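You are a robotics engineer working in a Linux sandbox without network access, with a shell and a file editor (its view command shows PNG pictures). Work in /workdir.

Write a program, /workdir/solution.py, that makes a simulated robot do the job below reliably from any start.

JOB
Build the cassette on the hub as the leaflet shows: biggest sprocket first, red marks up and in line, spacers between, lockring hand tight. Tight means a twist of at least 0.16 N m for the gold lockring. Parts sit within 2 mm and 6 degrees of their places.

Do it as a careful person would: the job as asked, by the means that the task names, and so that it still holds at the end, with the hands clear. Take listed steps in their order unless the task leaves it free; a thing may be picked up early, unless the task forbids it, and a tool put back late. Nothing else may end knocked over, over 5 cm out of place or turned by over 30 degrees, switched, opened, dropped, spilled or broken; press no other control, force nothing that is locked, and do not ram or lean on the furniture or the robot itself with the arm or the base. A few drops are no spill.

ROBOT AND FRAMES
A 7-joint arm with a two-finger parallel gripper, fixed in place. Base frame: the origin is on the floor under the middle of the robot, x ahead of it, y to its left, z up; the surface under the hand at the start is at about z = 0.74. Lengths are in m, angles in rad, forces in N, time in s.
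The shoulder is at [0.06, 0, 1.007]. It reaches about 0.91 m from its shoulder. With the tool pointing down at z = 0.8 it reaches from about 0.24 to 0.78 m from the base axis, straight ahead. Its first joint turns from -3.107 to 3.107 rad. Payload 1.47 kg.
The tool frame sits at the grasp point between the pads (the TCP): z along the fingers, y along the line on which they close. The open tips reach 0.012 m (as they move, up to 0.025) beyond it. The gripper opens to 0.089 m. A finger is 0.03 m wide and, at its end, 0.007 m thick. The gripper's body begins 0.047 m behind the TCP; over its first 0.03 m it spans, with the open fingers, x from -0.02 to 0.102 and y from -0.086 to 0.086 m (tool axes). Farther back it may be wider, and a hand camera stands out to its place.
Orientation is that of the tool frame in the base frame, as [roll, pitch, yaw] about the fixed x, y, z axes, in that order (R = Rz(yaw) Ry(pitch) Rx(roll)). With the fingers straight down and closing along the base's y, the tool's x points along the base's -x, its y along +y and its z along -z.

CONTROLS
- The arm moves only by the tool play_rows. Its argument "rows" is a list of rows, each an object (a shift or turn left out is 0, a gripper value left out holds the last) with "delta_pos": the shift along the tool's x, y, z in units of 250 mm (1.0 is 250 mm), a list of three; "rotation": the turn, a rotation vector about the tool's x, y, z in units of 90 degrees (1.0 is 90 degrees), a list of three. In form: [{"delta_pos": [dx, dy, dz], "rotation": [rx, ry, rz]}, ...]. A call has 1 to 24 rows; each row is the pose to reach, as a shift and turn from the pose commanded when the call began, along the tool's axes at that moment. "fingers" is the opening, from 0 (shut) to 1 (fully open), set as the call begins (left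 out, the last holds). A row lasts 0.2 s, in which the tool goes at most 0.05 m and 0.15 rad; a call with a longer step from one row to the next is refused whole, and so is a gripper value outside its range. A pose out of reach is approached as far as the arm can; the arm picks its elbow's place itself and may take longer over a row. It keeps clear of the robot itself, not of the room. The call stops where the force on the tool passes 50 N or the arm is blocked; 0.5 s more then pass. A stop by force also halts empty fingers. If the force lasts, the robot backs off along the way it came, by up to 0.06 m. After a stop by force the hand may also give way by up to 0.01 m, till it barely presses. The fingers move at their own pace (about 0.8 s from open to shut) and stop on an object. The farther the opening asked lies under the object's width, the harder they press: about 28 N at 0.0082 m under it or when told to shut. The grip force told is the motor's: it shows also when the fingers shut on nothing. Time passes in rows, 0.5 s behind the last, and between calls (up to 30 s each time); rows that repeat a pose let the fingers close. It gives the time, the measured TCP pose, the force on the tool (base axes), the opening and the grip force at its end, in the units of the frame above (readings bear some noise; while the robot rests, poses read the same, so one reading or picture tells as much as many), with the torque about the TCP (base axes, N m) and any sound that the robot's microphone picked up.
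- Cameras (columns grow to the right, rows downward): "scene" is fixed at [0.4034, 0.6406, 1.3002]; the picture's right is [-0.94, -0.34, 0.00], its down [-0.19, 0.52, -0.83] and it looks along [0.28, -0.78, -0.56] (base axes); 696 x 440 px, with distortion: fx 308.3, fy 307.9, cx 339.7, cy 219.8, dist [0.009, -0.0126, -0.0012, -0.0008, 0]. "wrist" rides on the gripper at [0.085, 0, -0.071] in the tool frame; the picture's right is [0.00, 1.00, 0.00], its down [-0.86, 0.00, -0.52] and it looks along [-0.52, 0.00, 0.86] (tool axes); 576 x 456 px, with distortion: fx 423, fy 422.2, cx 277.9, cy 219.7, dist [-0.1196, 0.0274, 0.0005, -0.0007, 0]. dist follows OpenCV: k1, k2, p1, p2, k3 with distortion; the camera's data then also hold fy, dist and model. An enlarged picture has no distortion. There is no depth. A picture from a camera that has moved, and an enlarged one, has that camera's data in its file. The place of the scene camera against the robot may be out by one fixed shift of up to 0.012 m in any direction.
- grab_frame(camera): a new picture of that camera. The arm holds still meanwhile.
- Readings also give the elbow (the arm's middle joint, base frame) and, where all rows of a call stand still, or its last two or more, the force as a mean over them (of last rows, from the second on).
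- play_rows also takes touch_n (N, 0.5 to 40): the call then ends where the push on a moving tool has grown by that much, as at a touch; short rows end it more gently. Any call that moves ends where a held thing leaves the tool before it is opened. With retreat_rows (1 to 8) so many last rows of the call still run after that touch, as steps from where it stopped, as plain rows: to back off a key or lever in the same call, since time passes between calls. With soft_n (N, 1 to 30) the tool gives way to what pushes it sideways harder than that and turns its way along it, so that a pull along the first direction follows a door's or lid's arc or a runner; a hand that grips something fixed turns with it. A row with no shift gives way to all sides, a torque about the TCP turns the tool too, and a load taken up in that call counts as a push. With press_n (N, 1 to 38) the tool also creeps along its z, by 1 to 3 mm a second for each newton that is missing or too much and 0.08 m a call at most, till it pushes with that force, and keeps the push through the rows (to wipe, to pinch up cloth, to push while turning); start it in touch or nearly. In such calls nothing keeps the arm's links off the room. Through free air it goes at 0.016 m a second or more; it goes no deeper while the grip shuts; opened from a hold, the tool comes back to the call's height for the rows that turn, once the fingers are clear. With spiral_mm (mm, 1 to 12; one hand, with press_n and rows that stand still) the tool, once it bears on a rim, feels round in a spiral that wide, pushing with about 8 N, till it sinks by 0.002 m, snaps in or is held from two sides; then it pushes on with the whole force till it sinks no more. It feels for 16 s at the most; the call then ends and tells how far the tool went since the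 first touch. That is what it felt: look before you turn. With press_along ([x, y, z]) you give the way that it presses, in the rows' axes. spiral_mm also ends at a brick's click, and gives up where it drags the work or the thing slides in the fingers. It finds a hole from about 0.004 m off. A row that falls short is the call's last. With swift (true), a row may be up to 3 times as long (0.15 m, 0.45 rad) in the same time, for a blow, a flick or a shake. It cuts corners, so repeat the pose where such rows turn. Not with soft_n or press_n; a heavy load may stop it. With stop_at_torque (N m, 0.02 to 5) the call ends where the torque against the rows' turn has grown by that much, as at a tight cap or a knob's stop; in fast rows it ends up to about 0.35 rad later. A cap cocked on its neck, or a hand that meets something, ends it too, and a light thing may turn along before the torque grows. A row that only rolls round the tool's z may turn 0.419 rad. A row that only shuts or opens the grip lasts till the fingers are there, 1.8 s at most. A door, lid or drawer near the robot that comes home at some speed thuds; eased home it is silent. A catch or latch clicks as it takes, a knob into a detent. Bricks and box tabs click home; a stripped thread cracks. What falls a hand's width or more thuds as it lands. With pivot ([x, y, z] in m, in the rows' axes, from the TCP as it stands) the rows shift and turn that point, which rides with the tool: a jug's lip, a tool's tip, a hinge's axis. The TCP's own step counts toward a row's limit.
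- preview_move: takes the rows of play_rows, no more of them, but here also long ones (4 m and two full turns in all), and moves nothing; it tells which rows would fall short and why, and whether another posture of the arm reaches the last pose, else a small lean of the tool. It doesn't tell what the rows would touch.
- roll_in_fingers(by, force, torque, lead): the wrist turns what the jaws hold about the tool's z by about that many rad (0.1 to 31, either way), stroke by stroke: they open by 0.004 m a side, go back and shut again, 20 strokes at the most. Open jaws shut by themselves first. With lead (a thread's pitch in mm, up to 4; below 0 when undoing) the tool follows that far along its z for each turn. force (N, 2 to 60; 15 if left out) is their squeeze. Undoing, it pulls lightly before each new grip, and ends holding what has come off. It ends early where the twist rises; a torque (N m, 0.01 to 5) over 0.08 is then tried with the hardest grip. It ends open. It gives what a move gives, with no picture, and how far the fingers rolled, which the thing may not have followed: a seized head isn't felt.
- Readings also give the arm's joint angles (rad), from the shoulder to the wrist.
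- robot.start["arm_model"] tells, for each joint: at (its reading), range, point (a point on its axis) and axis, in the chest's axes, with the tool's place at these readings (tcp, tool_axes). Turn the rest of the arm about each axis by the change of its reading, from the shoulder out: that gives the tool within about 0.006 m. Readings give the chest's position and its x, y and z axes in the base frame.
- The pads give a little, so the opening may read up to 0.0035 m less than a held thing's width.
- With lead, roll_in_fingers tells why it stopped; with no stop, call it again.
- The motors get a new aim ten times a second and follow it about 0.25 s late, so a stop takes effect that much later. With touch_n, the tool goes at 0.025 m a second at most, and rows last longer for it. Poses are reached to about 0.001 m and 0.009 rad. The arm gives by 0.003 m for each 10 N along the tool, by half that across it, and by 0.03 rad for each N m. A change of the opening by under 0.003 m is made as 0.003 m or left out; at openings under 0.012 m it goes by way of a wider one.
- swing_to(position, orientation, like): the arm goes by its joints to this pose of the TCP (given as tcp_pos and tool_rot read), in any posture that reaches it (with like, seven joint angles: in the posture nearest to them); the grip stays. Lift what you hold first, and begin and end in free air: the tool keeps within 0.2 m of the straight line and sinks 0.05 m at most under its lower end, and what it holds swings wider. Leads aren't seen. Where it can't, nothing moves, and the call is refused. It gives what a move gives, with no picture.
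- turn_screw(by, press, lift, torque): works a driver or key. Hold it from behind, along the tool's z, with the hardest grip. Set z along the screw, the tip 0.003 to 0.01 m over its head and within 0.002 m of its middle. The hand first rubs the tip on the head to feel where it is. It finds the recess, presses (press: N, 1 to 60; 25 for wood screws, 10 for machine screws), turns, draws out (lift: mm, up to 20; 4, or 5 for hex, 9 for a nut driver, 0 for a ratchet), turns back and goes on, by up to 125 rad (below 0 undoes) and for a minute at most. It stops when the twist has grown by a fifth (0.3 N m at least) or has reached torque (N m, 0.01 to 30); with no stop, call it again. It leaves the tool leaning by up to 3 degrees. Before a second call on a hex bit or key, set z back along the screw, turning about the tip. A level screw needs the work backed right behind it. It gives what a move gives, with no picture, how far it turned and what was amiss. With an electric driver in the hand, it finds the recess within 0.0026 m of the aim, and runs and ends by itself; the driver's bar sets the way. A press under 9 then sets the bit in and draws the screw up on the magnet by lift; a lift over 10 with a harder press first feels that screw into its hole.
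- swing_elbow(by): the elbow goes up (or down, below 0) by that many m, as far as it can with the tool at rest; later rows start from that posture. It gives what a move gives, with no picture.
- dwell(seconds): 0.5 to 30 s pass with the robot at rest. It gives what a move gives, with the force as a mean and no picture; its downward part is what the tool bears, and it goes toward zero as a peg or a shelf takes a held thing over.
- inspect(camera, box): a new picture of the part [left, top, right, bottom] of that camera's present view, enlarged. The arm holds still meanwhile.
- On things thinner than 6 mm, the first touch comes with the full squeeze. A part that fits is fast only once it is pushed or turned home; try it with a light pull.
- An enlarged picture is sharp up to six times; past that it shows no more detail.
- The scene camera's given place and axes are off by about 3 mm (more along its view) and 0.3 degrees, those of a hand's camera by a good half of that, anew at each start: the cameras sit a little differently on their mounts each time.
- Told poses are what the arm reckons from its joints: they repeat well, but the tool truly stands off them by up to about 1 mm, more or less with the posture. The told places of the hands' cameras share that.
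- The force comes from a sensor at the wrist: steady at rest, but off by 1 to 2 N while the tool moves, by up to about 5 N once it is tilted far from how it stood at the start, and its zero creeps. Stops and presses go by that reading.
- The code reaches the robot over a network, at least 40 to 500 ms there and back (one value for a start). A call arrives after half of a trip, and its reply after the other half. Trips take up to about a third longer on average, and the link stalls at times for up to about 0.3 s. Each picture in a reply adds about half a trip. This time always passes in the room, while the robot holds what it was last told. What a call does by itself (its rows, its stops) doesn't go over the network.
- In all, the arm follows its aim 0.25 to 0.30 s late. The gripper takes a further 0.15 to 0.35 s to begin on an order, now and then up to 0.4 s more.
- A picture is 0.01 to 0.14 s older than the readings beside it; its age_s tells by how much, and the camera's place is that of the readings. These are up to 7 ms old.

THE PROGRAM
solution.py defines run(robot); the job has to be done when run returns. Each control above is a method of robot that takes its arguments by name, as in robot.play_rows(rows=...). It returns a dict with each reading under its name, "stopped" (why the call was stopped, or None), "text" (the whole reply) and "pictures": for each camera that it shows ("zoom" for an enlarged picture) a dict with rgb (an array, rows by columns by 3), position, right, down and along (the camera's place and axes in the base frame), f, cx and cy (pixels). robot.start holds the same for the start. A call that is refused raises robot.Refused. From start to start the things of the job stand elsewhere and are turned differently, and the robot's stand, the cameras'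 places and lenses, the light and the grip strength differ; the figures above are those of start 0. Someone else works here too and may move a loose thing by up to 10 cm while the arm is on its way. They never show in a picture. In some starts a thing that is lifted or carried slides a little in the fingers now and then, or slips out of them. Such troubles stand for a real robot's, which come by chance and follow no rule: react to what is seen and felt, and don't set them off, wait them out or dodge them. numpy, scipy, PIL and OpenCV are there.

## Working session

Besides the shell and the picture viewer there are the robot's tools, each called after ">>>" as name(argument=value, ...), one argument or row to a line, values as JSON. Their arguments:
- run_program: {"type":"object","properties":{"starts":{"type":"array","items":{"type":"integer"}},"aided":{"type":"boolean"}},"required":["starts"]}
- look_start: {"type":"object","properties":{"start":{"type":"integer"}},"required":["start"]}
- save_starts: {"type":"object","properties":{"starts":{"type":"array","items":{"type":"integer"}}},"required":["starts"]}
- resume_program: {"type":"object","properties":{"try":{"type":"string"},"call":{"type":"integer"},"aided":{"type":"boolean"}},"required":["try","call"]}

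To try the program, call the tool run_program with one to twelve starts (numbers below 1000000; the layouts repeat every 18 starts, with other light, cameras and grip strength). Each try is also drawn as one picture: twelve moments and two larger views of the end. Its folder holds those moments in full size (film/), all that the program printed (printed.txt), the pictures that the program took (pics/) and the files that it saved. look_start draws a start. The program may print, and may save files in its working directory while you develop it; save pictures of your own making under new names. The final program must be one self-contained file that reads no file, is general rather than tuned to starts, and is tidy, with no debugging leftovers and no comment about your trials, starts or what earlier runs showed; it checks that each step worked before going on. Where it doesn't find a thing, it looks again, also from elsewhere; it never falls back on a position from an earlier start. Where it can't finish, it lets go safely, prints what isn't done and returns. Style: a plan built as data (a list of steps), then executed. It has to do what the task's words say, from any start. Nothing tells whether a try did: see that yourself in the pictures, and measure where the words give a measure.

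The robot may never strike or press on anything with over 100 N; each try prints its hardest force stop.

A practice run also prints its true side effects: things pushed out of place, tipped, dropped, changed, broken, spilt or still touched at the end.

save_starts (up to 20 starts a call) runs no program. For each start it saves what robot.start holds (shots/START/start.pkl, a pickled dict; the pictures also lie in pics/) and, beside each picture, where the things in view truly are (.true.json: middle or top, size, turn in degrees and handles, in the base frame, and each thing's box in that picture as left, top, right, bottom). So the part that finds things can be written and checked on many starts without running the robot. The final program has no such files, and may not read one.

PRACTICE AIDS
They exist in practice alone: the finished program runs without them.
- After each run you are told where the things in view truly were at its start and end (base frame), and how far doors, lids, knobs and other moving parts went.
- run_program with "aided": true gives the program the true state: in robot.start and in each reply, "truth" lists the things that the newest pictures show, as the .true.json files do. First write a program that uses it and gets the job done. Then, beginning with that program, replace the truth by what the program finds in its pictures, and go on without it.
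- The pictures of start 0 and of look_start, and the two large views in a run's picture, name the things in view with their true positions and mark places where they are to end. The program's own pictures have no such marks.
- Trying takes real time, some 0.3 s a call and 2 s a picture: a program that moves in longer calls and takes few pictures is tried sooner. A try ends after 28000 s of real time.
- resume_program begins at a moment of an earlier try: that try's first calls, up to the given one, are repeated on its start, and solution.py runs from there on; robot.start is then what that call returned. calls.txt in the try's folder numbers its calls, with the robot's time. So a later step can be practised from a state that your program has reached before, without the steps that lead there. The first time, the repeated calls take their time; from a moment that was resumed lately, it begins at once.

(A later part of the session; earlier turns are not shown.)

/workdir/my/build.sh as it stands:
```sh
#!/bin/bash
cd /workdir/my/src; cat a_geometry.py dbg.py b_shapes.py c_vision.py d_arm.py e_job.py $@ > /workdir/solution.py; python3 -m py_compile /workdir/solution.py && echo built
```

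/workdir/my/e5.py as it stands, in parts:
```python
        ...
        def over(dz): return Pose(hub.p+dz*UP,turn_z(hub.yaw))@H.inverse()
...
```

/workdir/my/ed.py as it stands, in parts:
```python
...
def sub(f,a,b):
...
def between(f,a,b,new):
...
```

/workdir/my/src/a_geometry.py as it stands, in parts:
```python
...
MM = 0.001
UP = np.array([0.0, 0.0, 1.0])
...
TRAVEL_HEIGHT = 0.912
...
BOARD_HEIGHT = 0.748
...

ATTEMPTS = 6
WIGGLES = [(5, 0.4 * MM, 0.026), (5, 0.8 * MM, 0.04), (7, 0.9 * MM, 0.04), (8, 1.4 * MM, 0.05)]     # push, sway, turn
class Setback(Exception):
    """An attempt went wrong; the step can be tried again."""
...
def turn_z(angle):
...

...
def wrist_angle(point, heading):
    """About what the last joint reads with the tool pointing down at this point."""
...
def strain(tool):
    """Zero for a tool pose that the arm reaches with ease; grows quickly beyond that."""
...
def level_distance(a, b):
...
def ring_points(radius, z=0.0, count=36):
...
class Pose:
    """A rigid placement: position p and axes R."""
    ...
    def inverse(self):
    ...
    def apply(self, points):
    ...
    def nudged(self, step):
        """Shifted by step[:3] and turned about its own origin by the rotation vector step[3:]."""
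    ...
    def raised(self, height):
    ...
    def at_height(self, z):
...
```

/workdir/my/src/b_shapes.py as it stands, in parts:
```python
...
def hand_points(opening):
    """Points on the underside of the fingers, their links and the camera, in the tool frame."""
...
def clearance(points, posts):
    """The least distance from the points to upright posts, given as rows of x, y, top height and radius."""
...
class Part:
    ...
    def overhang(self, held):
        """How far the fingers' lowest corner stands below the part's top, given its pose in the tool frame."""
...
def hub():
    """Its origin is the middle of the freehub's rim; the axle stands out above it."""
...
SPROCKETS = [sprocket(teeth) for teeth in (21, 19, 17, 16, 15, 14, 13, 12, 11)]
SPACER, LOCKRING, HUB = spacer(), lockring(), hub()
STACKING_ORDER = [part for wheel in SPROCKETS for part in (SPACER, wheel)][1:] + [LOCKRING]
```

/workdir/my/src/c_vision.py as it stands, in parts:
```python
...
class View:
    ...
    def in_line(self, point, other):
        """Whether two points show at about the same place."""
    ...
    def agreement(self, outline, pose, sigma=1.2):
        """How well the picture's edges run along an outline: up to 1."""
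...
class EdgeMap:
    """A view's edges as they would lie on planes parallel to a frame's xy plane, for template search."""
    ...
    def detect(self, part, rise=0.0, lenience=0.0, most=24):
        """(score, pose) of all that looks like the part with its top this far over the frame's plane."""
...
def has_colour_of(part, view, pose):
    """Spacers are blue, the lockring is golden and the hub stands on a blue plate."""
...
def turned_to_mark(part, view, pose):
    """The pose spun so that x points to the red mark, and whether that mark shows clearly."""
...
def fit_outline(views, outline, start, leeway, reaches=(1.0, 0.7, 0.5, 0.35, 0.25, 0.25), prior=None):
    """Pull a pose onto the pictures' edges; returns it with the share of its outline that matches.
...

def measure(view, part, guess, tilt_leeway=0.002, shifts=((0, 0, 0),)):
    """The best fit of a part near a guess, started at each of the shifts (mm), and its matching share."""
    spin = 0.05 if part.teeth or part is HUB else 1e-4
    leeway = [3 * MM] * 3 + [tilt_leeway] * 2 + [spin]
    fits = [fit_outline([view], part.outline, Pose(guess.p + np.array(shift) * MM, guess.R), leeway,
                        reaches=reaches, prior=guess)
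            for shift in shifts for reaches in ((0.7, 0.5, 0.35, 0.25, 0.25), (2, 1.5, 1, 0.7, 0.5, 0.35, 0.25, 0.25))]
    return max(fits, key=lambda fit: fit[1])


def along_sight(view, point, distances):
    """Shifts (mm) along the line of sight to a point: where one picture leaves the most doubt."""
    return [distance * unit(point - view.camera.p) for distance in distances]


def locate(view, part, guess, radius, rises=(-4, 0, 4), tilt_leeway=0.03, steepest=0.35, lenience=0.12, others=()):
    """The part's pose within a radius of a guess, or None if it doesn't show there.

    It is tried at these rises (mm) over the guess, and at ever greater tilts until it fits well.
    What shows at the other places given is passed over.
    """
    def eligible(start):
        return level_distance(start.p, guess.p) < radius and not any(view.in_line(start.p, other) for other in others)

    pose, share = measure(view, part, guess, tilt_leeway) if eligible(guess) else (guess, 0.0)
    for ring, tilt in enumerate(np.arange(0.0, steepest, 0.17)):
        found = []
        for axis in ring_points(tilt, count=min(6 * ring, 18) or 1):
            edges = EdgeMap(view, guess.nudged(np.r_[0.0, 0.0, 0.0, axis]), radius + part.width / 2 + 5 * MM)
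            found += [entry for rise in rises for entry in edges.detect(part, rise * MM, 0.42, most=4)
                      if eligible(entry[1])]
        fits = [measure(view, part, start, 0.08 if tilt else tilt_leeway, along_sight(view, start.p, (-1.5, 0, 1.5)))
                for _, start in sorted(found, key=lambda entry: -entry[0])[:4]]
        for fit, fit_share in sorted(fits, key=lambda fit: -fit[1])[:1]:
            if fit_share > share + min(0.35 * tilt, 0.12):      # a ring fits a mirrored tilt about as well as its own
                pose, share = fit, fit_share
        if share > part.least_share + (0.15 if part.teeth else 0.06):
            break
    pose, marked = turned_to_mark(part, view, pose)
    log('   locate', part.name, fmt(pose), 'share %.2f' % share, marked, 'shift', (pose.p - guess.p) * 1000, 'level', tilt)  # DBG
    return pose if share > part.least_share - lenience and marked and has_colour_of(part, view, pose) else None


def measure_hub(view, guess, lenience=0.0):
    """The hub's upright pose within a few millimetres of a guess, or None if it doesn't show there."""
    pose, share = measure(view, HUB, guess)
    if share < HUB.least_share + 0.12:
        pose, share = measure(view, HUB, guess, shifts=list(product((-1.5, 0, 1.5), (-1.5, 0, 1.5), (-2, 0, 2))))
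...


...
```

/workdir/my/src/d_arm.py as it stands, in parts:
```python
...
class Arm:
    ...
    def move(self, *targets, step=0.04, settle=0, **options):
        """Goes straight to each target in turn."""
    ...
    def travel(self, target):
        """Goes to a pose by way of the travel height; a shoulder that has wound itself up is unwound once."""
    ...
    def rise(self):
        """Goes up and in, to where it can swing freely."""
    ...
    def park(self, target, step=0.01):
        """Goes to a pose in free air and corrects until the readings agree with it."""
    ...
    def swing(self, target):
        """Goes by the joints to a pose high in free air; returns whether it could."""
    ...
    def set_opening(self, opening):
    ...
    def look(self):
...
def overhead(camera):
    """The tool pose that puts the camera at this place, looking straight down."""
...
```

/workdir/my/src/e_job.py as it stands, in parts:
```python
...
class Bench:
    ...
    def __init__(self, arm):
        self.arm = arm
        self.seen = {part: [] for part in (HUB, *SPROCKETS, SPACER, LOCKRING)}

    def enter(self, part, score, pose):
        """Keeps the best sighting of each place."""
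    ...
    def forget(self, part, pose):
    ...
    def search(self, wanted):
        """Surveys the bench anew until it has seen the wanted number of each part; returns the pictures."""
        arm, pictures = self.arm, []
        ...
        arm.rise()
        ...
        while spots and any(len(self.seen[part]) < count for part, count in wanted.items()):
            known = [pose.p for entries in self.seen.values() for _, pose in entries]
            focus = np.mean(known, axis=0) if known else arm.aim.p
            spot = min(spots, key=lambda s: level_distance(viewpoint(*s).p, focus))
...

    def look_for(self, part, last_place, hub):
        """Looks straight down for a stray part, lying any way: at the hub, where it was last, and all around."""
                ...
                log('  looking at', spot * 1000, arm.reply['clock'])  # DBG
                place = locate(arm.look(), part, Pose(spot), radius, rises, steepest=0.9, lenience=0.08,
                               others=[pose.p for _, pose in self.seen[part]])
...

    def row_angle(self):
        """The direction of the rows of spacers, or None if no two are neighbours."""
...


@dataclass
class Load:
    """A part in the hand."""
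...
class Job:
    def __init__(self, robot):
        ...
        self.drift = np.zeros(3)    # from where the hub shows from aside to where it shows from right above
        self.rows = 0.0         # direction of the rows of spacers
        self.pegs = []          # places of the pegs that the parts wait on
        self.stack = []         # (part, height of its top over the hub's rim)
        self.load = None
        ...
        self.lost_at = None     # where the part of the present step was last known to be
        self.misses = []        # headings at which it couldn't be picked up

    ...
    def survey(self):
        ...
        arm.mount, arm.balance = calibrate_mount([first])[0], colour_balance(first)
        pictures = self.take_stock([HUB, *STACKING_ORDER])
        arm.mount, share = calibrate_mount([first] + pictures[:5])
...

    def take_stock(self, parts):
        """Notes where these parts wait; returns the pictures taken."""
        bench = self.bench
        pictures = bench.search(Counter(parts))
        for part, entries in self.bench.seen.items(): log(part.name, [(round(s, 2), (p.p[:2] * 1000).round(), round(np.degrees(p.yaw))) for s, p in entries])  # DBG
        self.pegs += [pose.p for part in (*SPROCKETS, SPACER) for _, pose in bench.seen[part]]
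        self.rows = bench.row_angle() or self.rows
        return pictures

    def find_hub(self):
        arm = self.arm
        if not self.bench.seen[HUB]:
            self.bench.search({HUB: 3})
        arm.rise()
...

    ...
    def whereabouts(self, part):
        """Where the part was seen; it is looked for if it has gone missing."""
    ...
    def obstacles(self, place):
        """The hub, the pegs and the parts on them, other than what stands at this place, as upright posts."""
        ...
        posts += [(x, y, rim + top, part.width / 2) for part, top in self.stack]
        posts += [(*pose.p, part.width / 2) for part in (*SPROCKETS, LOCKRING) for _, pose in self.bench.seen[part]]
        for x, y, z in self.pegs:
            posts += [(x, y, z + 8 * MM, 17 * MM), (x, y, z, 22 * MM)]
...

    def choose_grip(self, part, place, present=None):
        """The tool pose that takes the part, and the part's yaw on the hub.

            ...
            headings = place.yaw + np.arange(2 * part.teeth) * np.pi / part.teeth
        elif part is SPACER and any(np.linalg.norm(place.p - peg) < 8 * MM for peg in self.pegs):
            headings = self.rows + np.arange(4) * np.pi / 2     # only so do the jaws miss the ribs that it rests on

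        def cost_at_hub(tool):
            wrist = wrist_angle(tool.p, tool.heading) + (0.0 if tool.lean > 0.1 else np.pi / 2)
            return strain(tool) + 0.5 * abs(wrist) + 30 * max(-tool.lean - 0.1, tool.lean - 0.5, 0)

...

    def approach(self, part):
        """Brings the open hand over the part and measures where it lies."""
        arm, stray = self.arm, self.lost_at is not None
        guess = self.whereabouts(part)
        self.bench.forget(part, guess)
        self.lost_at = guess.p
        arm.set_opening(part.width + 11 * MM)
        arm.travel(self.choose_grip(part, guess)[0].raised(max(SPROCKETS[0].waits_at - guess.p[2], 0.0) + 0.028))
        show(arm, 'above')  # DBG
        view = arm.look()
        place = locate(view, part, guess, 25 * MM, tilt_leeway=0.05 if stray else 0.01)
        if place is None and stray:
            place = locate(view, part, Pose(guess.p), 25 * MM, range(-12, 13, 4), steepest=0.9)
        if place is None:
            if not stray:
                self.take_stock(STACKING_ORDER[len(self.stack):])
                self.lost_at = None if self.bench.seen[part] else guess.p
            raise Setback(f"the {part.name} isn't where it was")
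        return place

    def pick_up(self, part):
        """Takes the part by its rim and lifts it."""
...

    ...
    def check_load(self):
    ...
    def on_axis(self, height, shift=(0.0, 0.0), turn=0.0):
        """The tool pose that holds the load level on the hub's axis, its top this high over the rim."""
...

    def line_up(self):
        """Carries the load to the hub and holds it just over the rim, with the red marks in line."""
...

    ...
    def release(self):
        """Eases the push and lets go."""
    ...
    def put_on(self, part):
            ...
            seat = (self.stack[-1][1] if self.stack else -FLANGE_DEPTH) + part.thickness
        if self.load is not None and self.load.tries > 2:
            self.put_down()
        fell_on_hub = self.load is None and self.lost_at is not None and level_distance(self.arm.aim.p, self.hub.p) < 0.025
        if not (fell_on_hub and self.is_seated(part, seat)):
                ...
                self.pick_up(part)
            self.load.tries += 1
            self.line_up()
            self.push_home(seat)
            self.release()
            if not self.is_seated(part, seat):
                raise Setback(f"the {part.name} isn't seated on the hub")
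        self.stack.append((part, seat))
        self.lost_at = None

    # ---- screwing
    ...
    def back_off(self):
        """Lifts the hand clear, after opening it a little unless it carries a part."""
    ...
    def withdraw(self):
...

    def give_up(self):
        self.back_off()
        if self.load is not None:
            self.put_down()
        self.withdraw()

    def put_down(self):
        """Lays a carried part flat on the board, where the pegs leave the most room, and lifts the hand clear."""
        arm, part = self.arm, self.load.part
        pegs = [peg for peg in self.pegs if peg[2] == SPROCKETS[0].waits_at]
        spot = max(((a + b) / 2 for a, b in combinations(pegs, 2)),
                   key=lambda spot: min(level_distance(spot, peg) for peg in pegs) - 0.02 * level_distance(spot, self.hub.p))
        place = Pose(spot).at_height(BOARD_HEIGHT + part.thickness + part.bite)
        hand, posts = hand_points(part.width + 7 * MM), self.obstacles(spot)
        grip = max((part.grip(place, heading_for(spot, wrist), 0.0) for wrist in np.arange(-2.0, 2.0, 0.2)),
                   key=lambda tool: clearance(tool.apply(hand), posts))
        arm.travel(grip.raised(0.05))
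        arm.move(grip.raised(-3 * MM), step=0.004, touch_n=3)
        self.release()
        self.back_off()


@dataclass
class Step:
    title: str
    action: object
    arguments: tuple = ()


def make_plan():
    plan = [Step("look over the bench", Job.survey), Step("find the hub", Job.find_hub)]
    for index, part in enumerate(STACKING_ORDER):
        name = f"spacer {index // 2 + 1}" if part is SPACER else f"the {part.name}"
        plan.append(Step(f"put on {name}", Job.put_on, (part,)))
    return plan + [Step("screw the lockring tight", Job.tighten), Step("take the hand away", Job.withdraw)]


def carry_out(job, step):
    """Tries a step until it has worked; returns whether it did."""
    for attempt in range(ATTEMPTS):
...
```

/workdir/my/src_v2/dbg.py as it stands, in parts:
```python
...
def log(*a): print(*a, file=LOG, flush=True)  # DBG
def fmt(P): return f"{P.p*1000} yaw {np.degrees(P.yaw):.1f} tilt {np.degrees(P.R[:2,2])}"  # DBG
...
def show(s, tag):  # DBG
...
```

View /tmp/m.png

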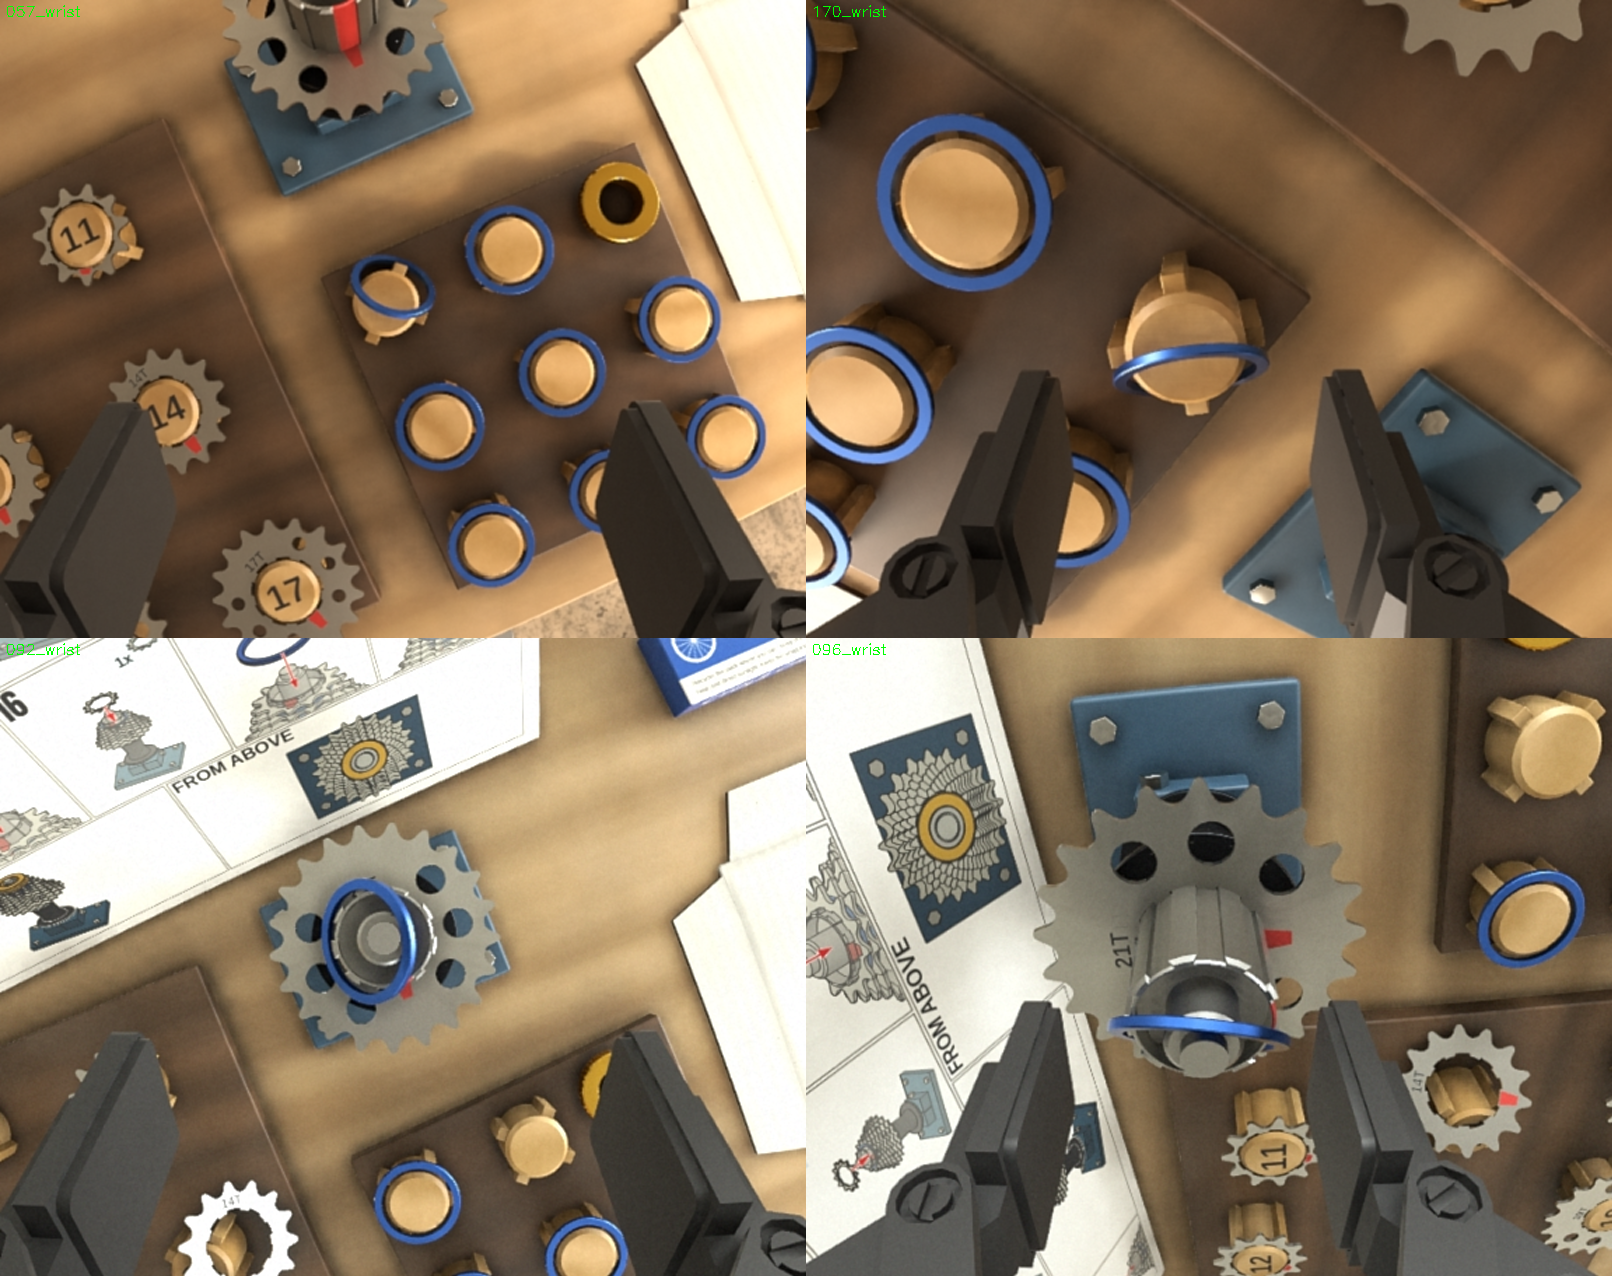

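```bash
cd /workdir/my; python3 - <<'E'
from ed import *
between('c_vision.py','def measure(view,','def along_sight','''def measure(views, part, guess, tilt_leeway=0.002, shifts=((0, 0, 0),)):
    """The best fit of a part near a guess, started at each of the shifts (mm), and its matching share."""
    spin = 0.05 if part.teeth or part is HUB else 1e-4
    leeway = [3 * MM] * 3 + [tilt_leeway] * 2 + [spin]
    fits = [fit_outline(views, part.outline, Pose(guess.p + np.array(shift) * MM, guess.R), leeway,
                        reaches=reaches, prior=guess)
            for shift in shifts for reaches in ((0.7, 0.5, 0.35, 0.25, 0.25), (2, 1.5, 1, 0.7, 0.5, 0.35, 0.25, 0.25))]
    return max(fits, key=lambda fit: fit[1])


''')
between('c_vision.py','def locate(','def measure_hub','''def locate(views, part, guess, radius, rises=(-4, 0, 4), tilt_leeway=0.03, steepest=0.35, lenience=0.12, others=()):
    """The part's pose within a radius of a guess, or None if it doesn't show there.

    It is tried at these rises (mm) over the guess, and at ever greater tilts until it fits well.
    What shows at the other places given is passed over.
    """
    view = views[0]

    def eligible(start):
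        return (level_distance(start.p, guess.p) < radius and has_colour_of(part, view, start)
                and not any(view.in_line(start.p, other) for other in others))

    def promise(entry):
        return entry[0] + sum(other.agreement(part.template, entry[1], 2.0) for other in views[1:])

    pose, share = measure(views, part, guess, tilt_leeway)
    share *= eligible(pose)
    for ring, tilt in enumerate(np.arange(0.0, steepest, 0.17)):
        found = []
        for axis in ring_points(tilt, count=min(6 * ring, 18) or 1):
            edges = EdgeMap(view, guess.nudged(np.r_[0.0, 0.0, 0.0, axis]), radius + part.width / 2 + 5 * MM)
            found += [entry for rise in rises for entry in edges.detect(part, rise * MM, 0.42, most=5)
                      if eligible(entry[1])]
        fits = [measure(views, part, start, 0.08 if tilt else tilt_leeway, along_sight(view, start.p, (-1.5, 0, 1.5)))
                for _, start in sorted(found, key=promise)[-4:]]
        fit, fit_share = max((fit for fit in fits if eligible(fit[0])), key=lambda fit: fit[1], default=(None, 0.0))
        if fit_share > share + min(0.35 * tilt, 0.12):      # a ring fits a mirrored tilt about as well as its own
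            pose, share = fit, fit_share
        if share > part.least_share + (0.15 if part.teeth else 0.06):
            break
    pose = turned_to_mark(part, view, pose)[0]
    marked = any(turned_to_mark(part, other, pose)[1] for other in views)
    log('   locate', part.name, fmt(pose), 'share %.2f' % share, marked, 'shift', (pose.p - guess.p) * 1000, 'level %.2f' % tilt)  # DBG
    return pose if share > part.least_share - lenience and marked else None


''')
import re
for f in ('c_vision.py','e_job.py'):
    s=open(f).read()
    s=s.replace('measure(view, ','measure([view], ').replace('locate(view, ','locate([view], ').replace('locate(arm.look(), ','locate([arm.look()], ')
    open(f,'w').write(s)
sub('c_vision.py','''    pose = turned_to_mark(part, view, pose)[0]
    marked = any(turned_to_mark(part, other, pose)[1] for other in views)
''','''    pose, marked = max((turned_to_mark(part, other, pose) for other in views), key=lambda turned: turned[1])
''')
between('e_job.py','    def look_for','    def row_angle','''    def look_down(self, spot):
        """Views straight down from either side of a spot; the sides change from look to look."""
        self.side += 1.1
        cameras = [Pose(spot + way * turn_z(self.side)[:, 0]).at_height(HUB.waits_at + 0.19).p for way in (-0.04, 0.04)]
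        return [self.arm.look() for camera in cameras if self.arm.swing(overhead(camera))]

    def look_for(self, part, last_place, hub):
        """Finds a stray part, lying any way: near where it was last, else from ever farther pegs."""
        stations, others = sorted([hub.p, *self.pegs], key=lambda spot: level_distance(spot, last_place)), self.places(part)
        self.arm.rise()
        self.arm.set_opening(0.09)
        while stations:
            station, views = stations[0], self.look_down(stations[0])
            stations = [spot for spot in stations if level_distance(spot, station) > 0.14]
            log('  looking at', station * 1000, self.arm.reply['clock'])  # DBG
            middle = Pose(last_place if level_distance(station, last_place) < 0.1 else station).at_height(BOARD_HEIGHT)
            tiles = [Pose(spot) for spot in (middle.p, *middle.apply(ring_points(0.115, count=6)))]
            regions = [(Pose(hub.p), 0.03, range(-24, 17, 4), 0.9)] if level_distance(station, hub.p) < 0.1 else []
            regions += [(tiles[0], 0.07, range(-40, 57, 6), 0.9)]
            regions += [(tile, 0.07, range(-12, 31, 6), 0.1) for tile in tiles[1:]]
            regions += [(tile, 0.07, range(-40, 57, 8), 0.9) for tile in tiles[1:]]
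            for centre, radius, rises, steepest in regions if views else []:
                place = locate(views, part, centre, radius, rises, steepest=steepest, lenience=0.08, others=others)
                if place is not None:
                    return place
        raise Setback(f"the {part.name} wasn't found")

''')
sub('e_job.py','''        self.seen = {part: [] for part in (HUB, *SPROCKETS, SPACER, LOCKRING)}
''','''        self.seen = {part: [] for part in (HUB, *SPROCKETS, SPACER, LOCKRING)}     # (score, pose) of each sighting
        self.pegs = []      # places of the pegs that the parts wait on
        self.rows = 0.0     # direction of the rows of spacers
        self.side = 0.0

    def places(self, *parts):
        return [pose.p for part in parts for _, pose in self.seen[part]]
''')
sub('e_job.py','''            known = [pose.p for entries in self.seen.values() for _, pose in entries]
''','''            known = self.places(*self.seen)
''')
between('e_job.py','    def row_angle','@dataclass\nclass Load','''    def take_stock(self, parts):
        """Notes where these parts wait, and their pegs; returns the pictures taken."""
        pictures = self.search(Counter(parts))
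        for part, entries in self.seen.items(): log('  stock', part.name, [(round(s, 2), (p.p[:2] * 1000).round(), round(np.degrees(p.yaw))) for s, p in entries])  # DBG
        self.pegs += self.places(*SPROCKETS, SPACER)
        steps = np.array([complex(*(a - b)[:2]) for a, b in combinations(self.places(SPACER), 2)])
        steps = steps[(abs(steps) > 50 * MM) & (abs(steps) < 78 * MM)]
        if len(steps):
            self.rows = np.angle(np.sum((steps / abs(steps)) ** 4)) / 4
        return pictures


''')
between('e_job.py','    def take_stock(self, parts):\n        """Notes where these parts wait; returns','    def find_hub','')
sub('e_job.py','pictures = self.take_stock([HUB','pictures = self.bench.take_stock([HUB')
sub('e_job.py','''        self.rows = 0.0         # direction of the rows of spacers
        self.pegs = []          # places of the pegs that the parts wait on
''','')
sub('e_job.py','''        self.misses = [] ''','''        self.home = None        # where it waited
        self.misses = [] ''')
sub('e_job.py','for x, y, z in self.pegs:','for x, y, z in self.bench.pegs:')
sub('e_job.py','for peg in self.pegs):\n            headings = self.rows + np.arange(4) * np.pi / 2     # only so','for peg in self.bench.pegs):\n            headings = self.bench.rows + np.arange(4) * np.pi / 2       # only so')
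sub('e_job.py','''[(*pose.p, part.width / 2) for part in (*SPROCKETS, LOCKRING) for _, pose in self.bench.seen[part]]''','''[(*spot, part.width / 2) for part in (*SPROCKETS, LOCKRING) for spot in self.bench.places(part)]''')
sub('e_job.py','''            return strain(tool) + 0.5 * abs(wrist) + 30 * max(-tool.lean - 0.1, tool.lean - 0.5, 0)''','''            return min(strain(tool), 20) + 0.5 * abs(wrist) + 30 * max(-tool.lean - 0.1, tool.lean - 0.6, 0)''')
between('e_job.py','    def approach(','    def pick_up','''    def approach(self, part):
        """Brings the open hand over the part and measures where it lies."""
        arm, stray = self.arm, self.lost_at is not None or not self.bench.seen[part]
        guess = self.whereabouts(part)
        self.bench.forget(part, guess)
        self.lost_at = guess.p
        arm.set_opening(part.width + 11 * MM)
        arm.travel(self.choose_grip(part, guess)[0].raised(max(SPROCKETS[0].waits_at - guess.p[2], 0.0) + 0.028))
        show(arm, 'above')  # DBG
        if stray:
            return locate([arm.look()], part, guess, 12 * MM, steepest=0.1, lenience=0.0) or guess
        place = locate([arm.look()], part, guess, 25 * MM, tilt_leeway=0.01)
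        self.home = place if place is not None and place.tilt < 0.1 else guess
        if place is None:
            self.bench.take_stock(STACKING_ORDER[len(self.stack):])
            self.lost_at = None if self.bench.seen[part] else guess.p
            raise Setback(f"the {part.name} isn't where it was")
        return place

''')
sub('e_job.py','''        if self.load is not None and self.load.tries > 2:
            self.put_down()
''','')
sub('e_job.py','''            self.load.tries += 1
''','''            self.load.tries += 1
            if self.home is not None and (self.load.tries > 3 or self.held_awkwardly()):
                self.put_back()
                raise Setback(f"the {part.name} has to be gripped afresh")
''')
sub('e_job.py','''        self.stack.append((part, seat))
        self.lost_at = None
''','''        self.stack.append((part, seat))
        self.lost_at = self.home = None
''')
sub('e_job.py','''    def line_up(self):''','''    def held_awkwardly(self):
        """Whether the load is barely held, or so askew that the hand can't well bring it onto the hub."""
        tool, load = self.on_axis(0.03), self.load
        log('  awkward? strain %.1f lean %.0f roll %.0f overhang %.1f' % (strain(tool), np.degrees(tool.lean), np.degrees(tool.R[2, 1]), 1000 * load.part.overhang(load.held)))  # DBG
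        return (strain(tool) > 15 or not -0.2 < tool.lean < 0.6 or abs(tool.R[2, 1]) > 0.2
                or load.part.overhang(load.held) < 2.4 * MM)

    def line_up(self):''')
between('e_job.py','    def give_up','@dataclass\nclass Step','''    def give_up(self):
        self.back_off()
        if self.load is not None:
            self.put_back()
        self.withdraw()

    def put_back(self):
        """Sets the load down level where it waited, and lifts the hand clear."""
        arm, load = self.arm, self.load
        home = self.home.p if self.home is not None else self.lost_at
        hand, posts = hand_points(load.part.width + 7 * MM), self.obstacles(home)

        def over_home(yaw, height):
            return Pose(home + height * UP, turn_z(yaw)) @ load.held.inverse()

        def cost(yaw):
            tool = over_home(yaw, 0.0)
            return (strain(tool.at_height(TRAVEL_HEIGHT)) + 1000 * max(12 * MM - clearance(tool.apply(hand), posts), 0)
                    + 0.5 * abs(wrist_angle(tool.p, tool.heading)))

        yaw = min(np.radians(np.arange(0, 360, 5)), key=cost)
        if load.part is SPACER:
            yaw = min(yaw + self.bench.rows - over_home(yaw, 0.0).heading + np.arange(4) * np.pi / 2, key=cost)
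        log('  put back: cost %.1f lean %.0f' % (cost(yaw), np.degrees(over_home(yaw, 0).lean)))  # DBG
        arm.travel(over_home(yaw, 0.03))
        self.check_load()
        view = arm.look()
        seen = locate([view], load.part, view.tool @ load.held, 15 * MM, rises=(-3, 0, 3, 6), lenience=0.0)
        load.held = load.held if seen is None else view.tool.inverse() @ seen
        arm.park(over_home(yaw, 0.013), step=0.006)
        arm.move(over_home(yaw, -1 * MM), step=0.002, touch_n=2)
        show(arm, 'back %.1f' % (((arm.tool @ load.held).p[2] - home[2]) * 1000))  # DBG
        self.release()
        self.bench.enter(load.part, 1.0, Pose(home, turn_z(yaw)))
        self.lost_at = None if load.part.teeth else home
        self.back_off()


''')
sub('a_geometry.py','ATTEMPTS = 6','ATTEMPTS = 12')
E
grep -n "self.lost_at = None if load" src/e_job.py
```

```text
538:        self.lost_at = None if load.part.teeth else home
```

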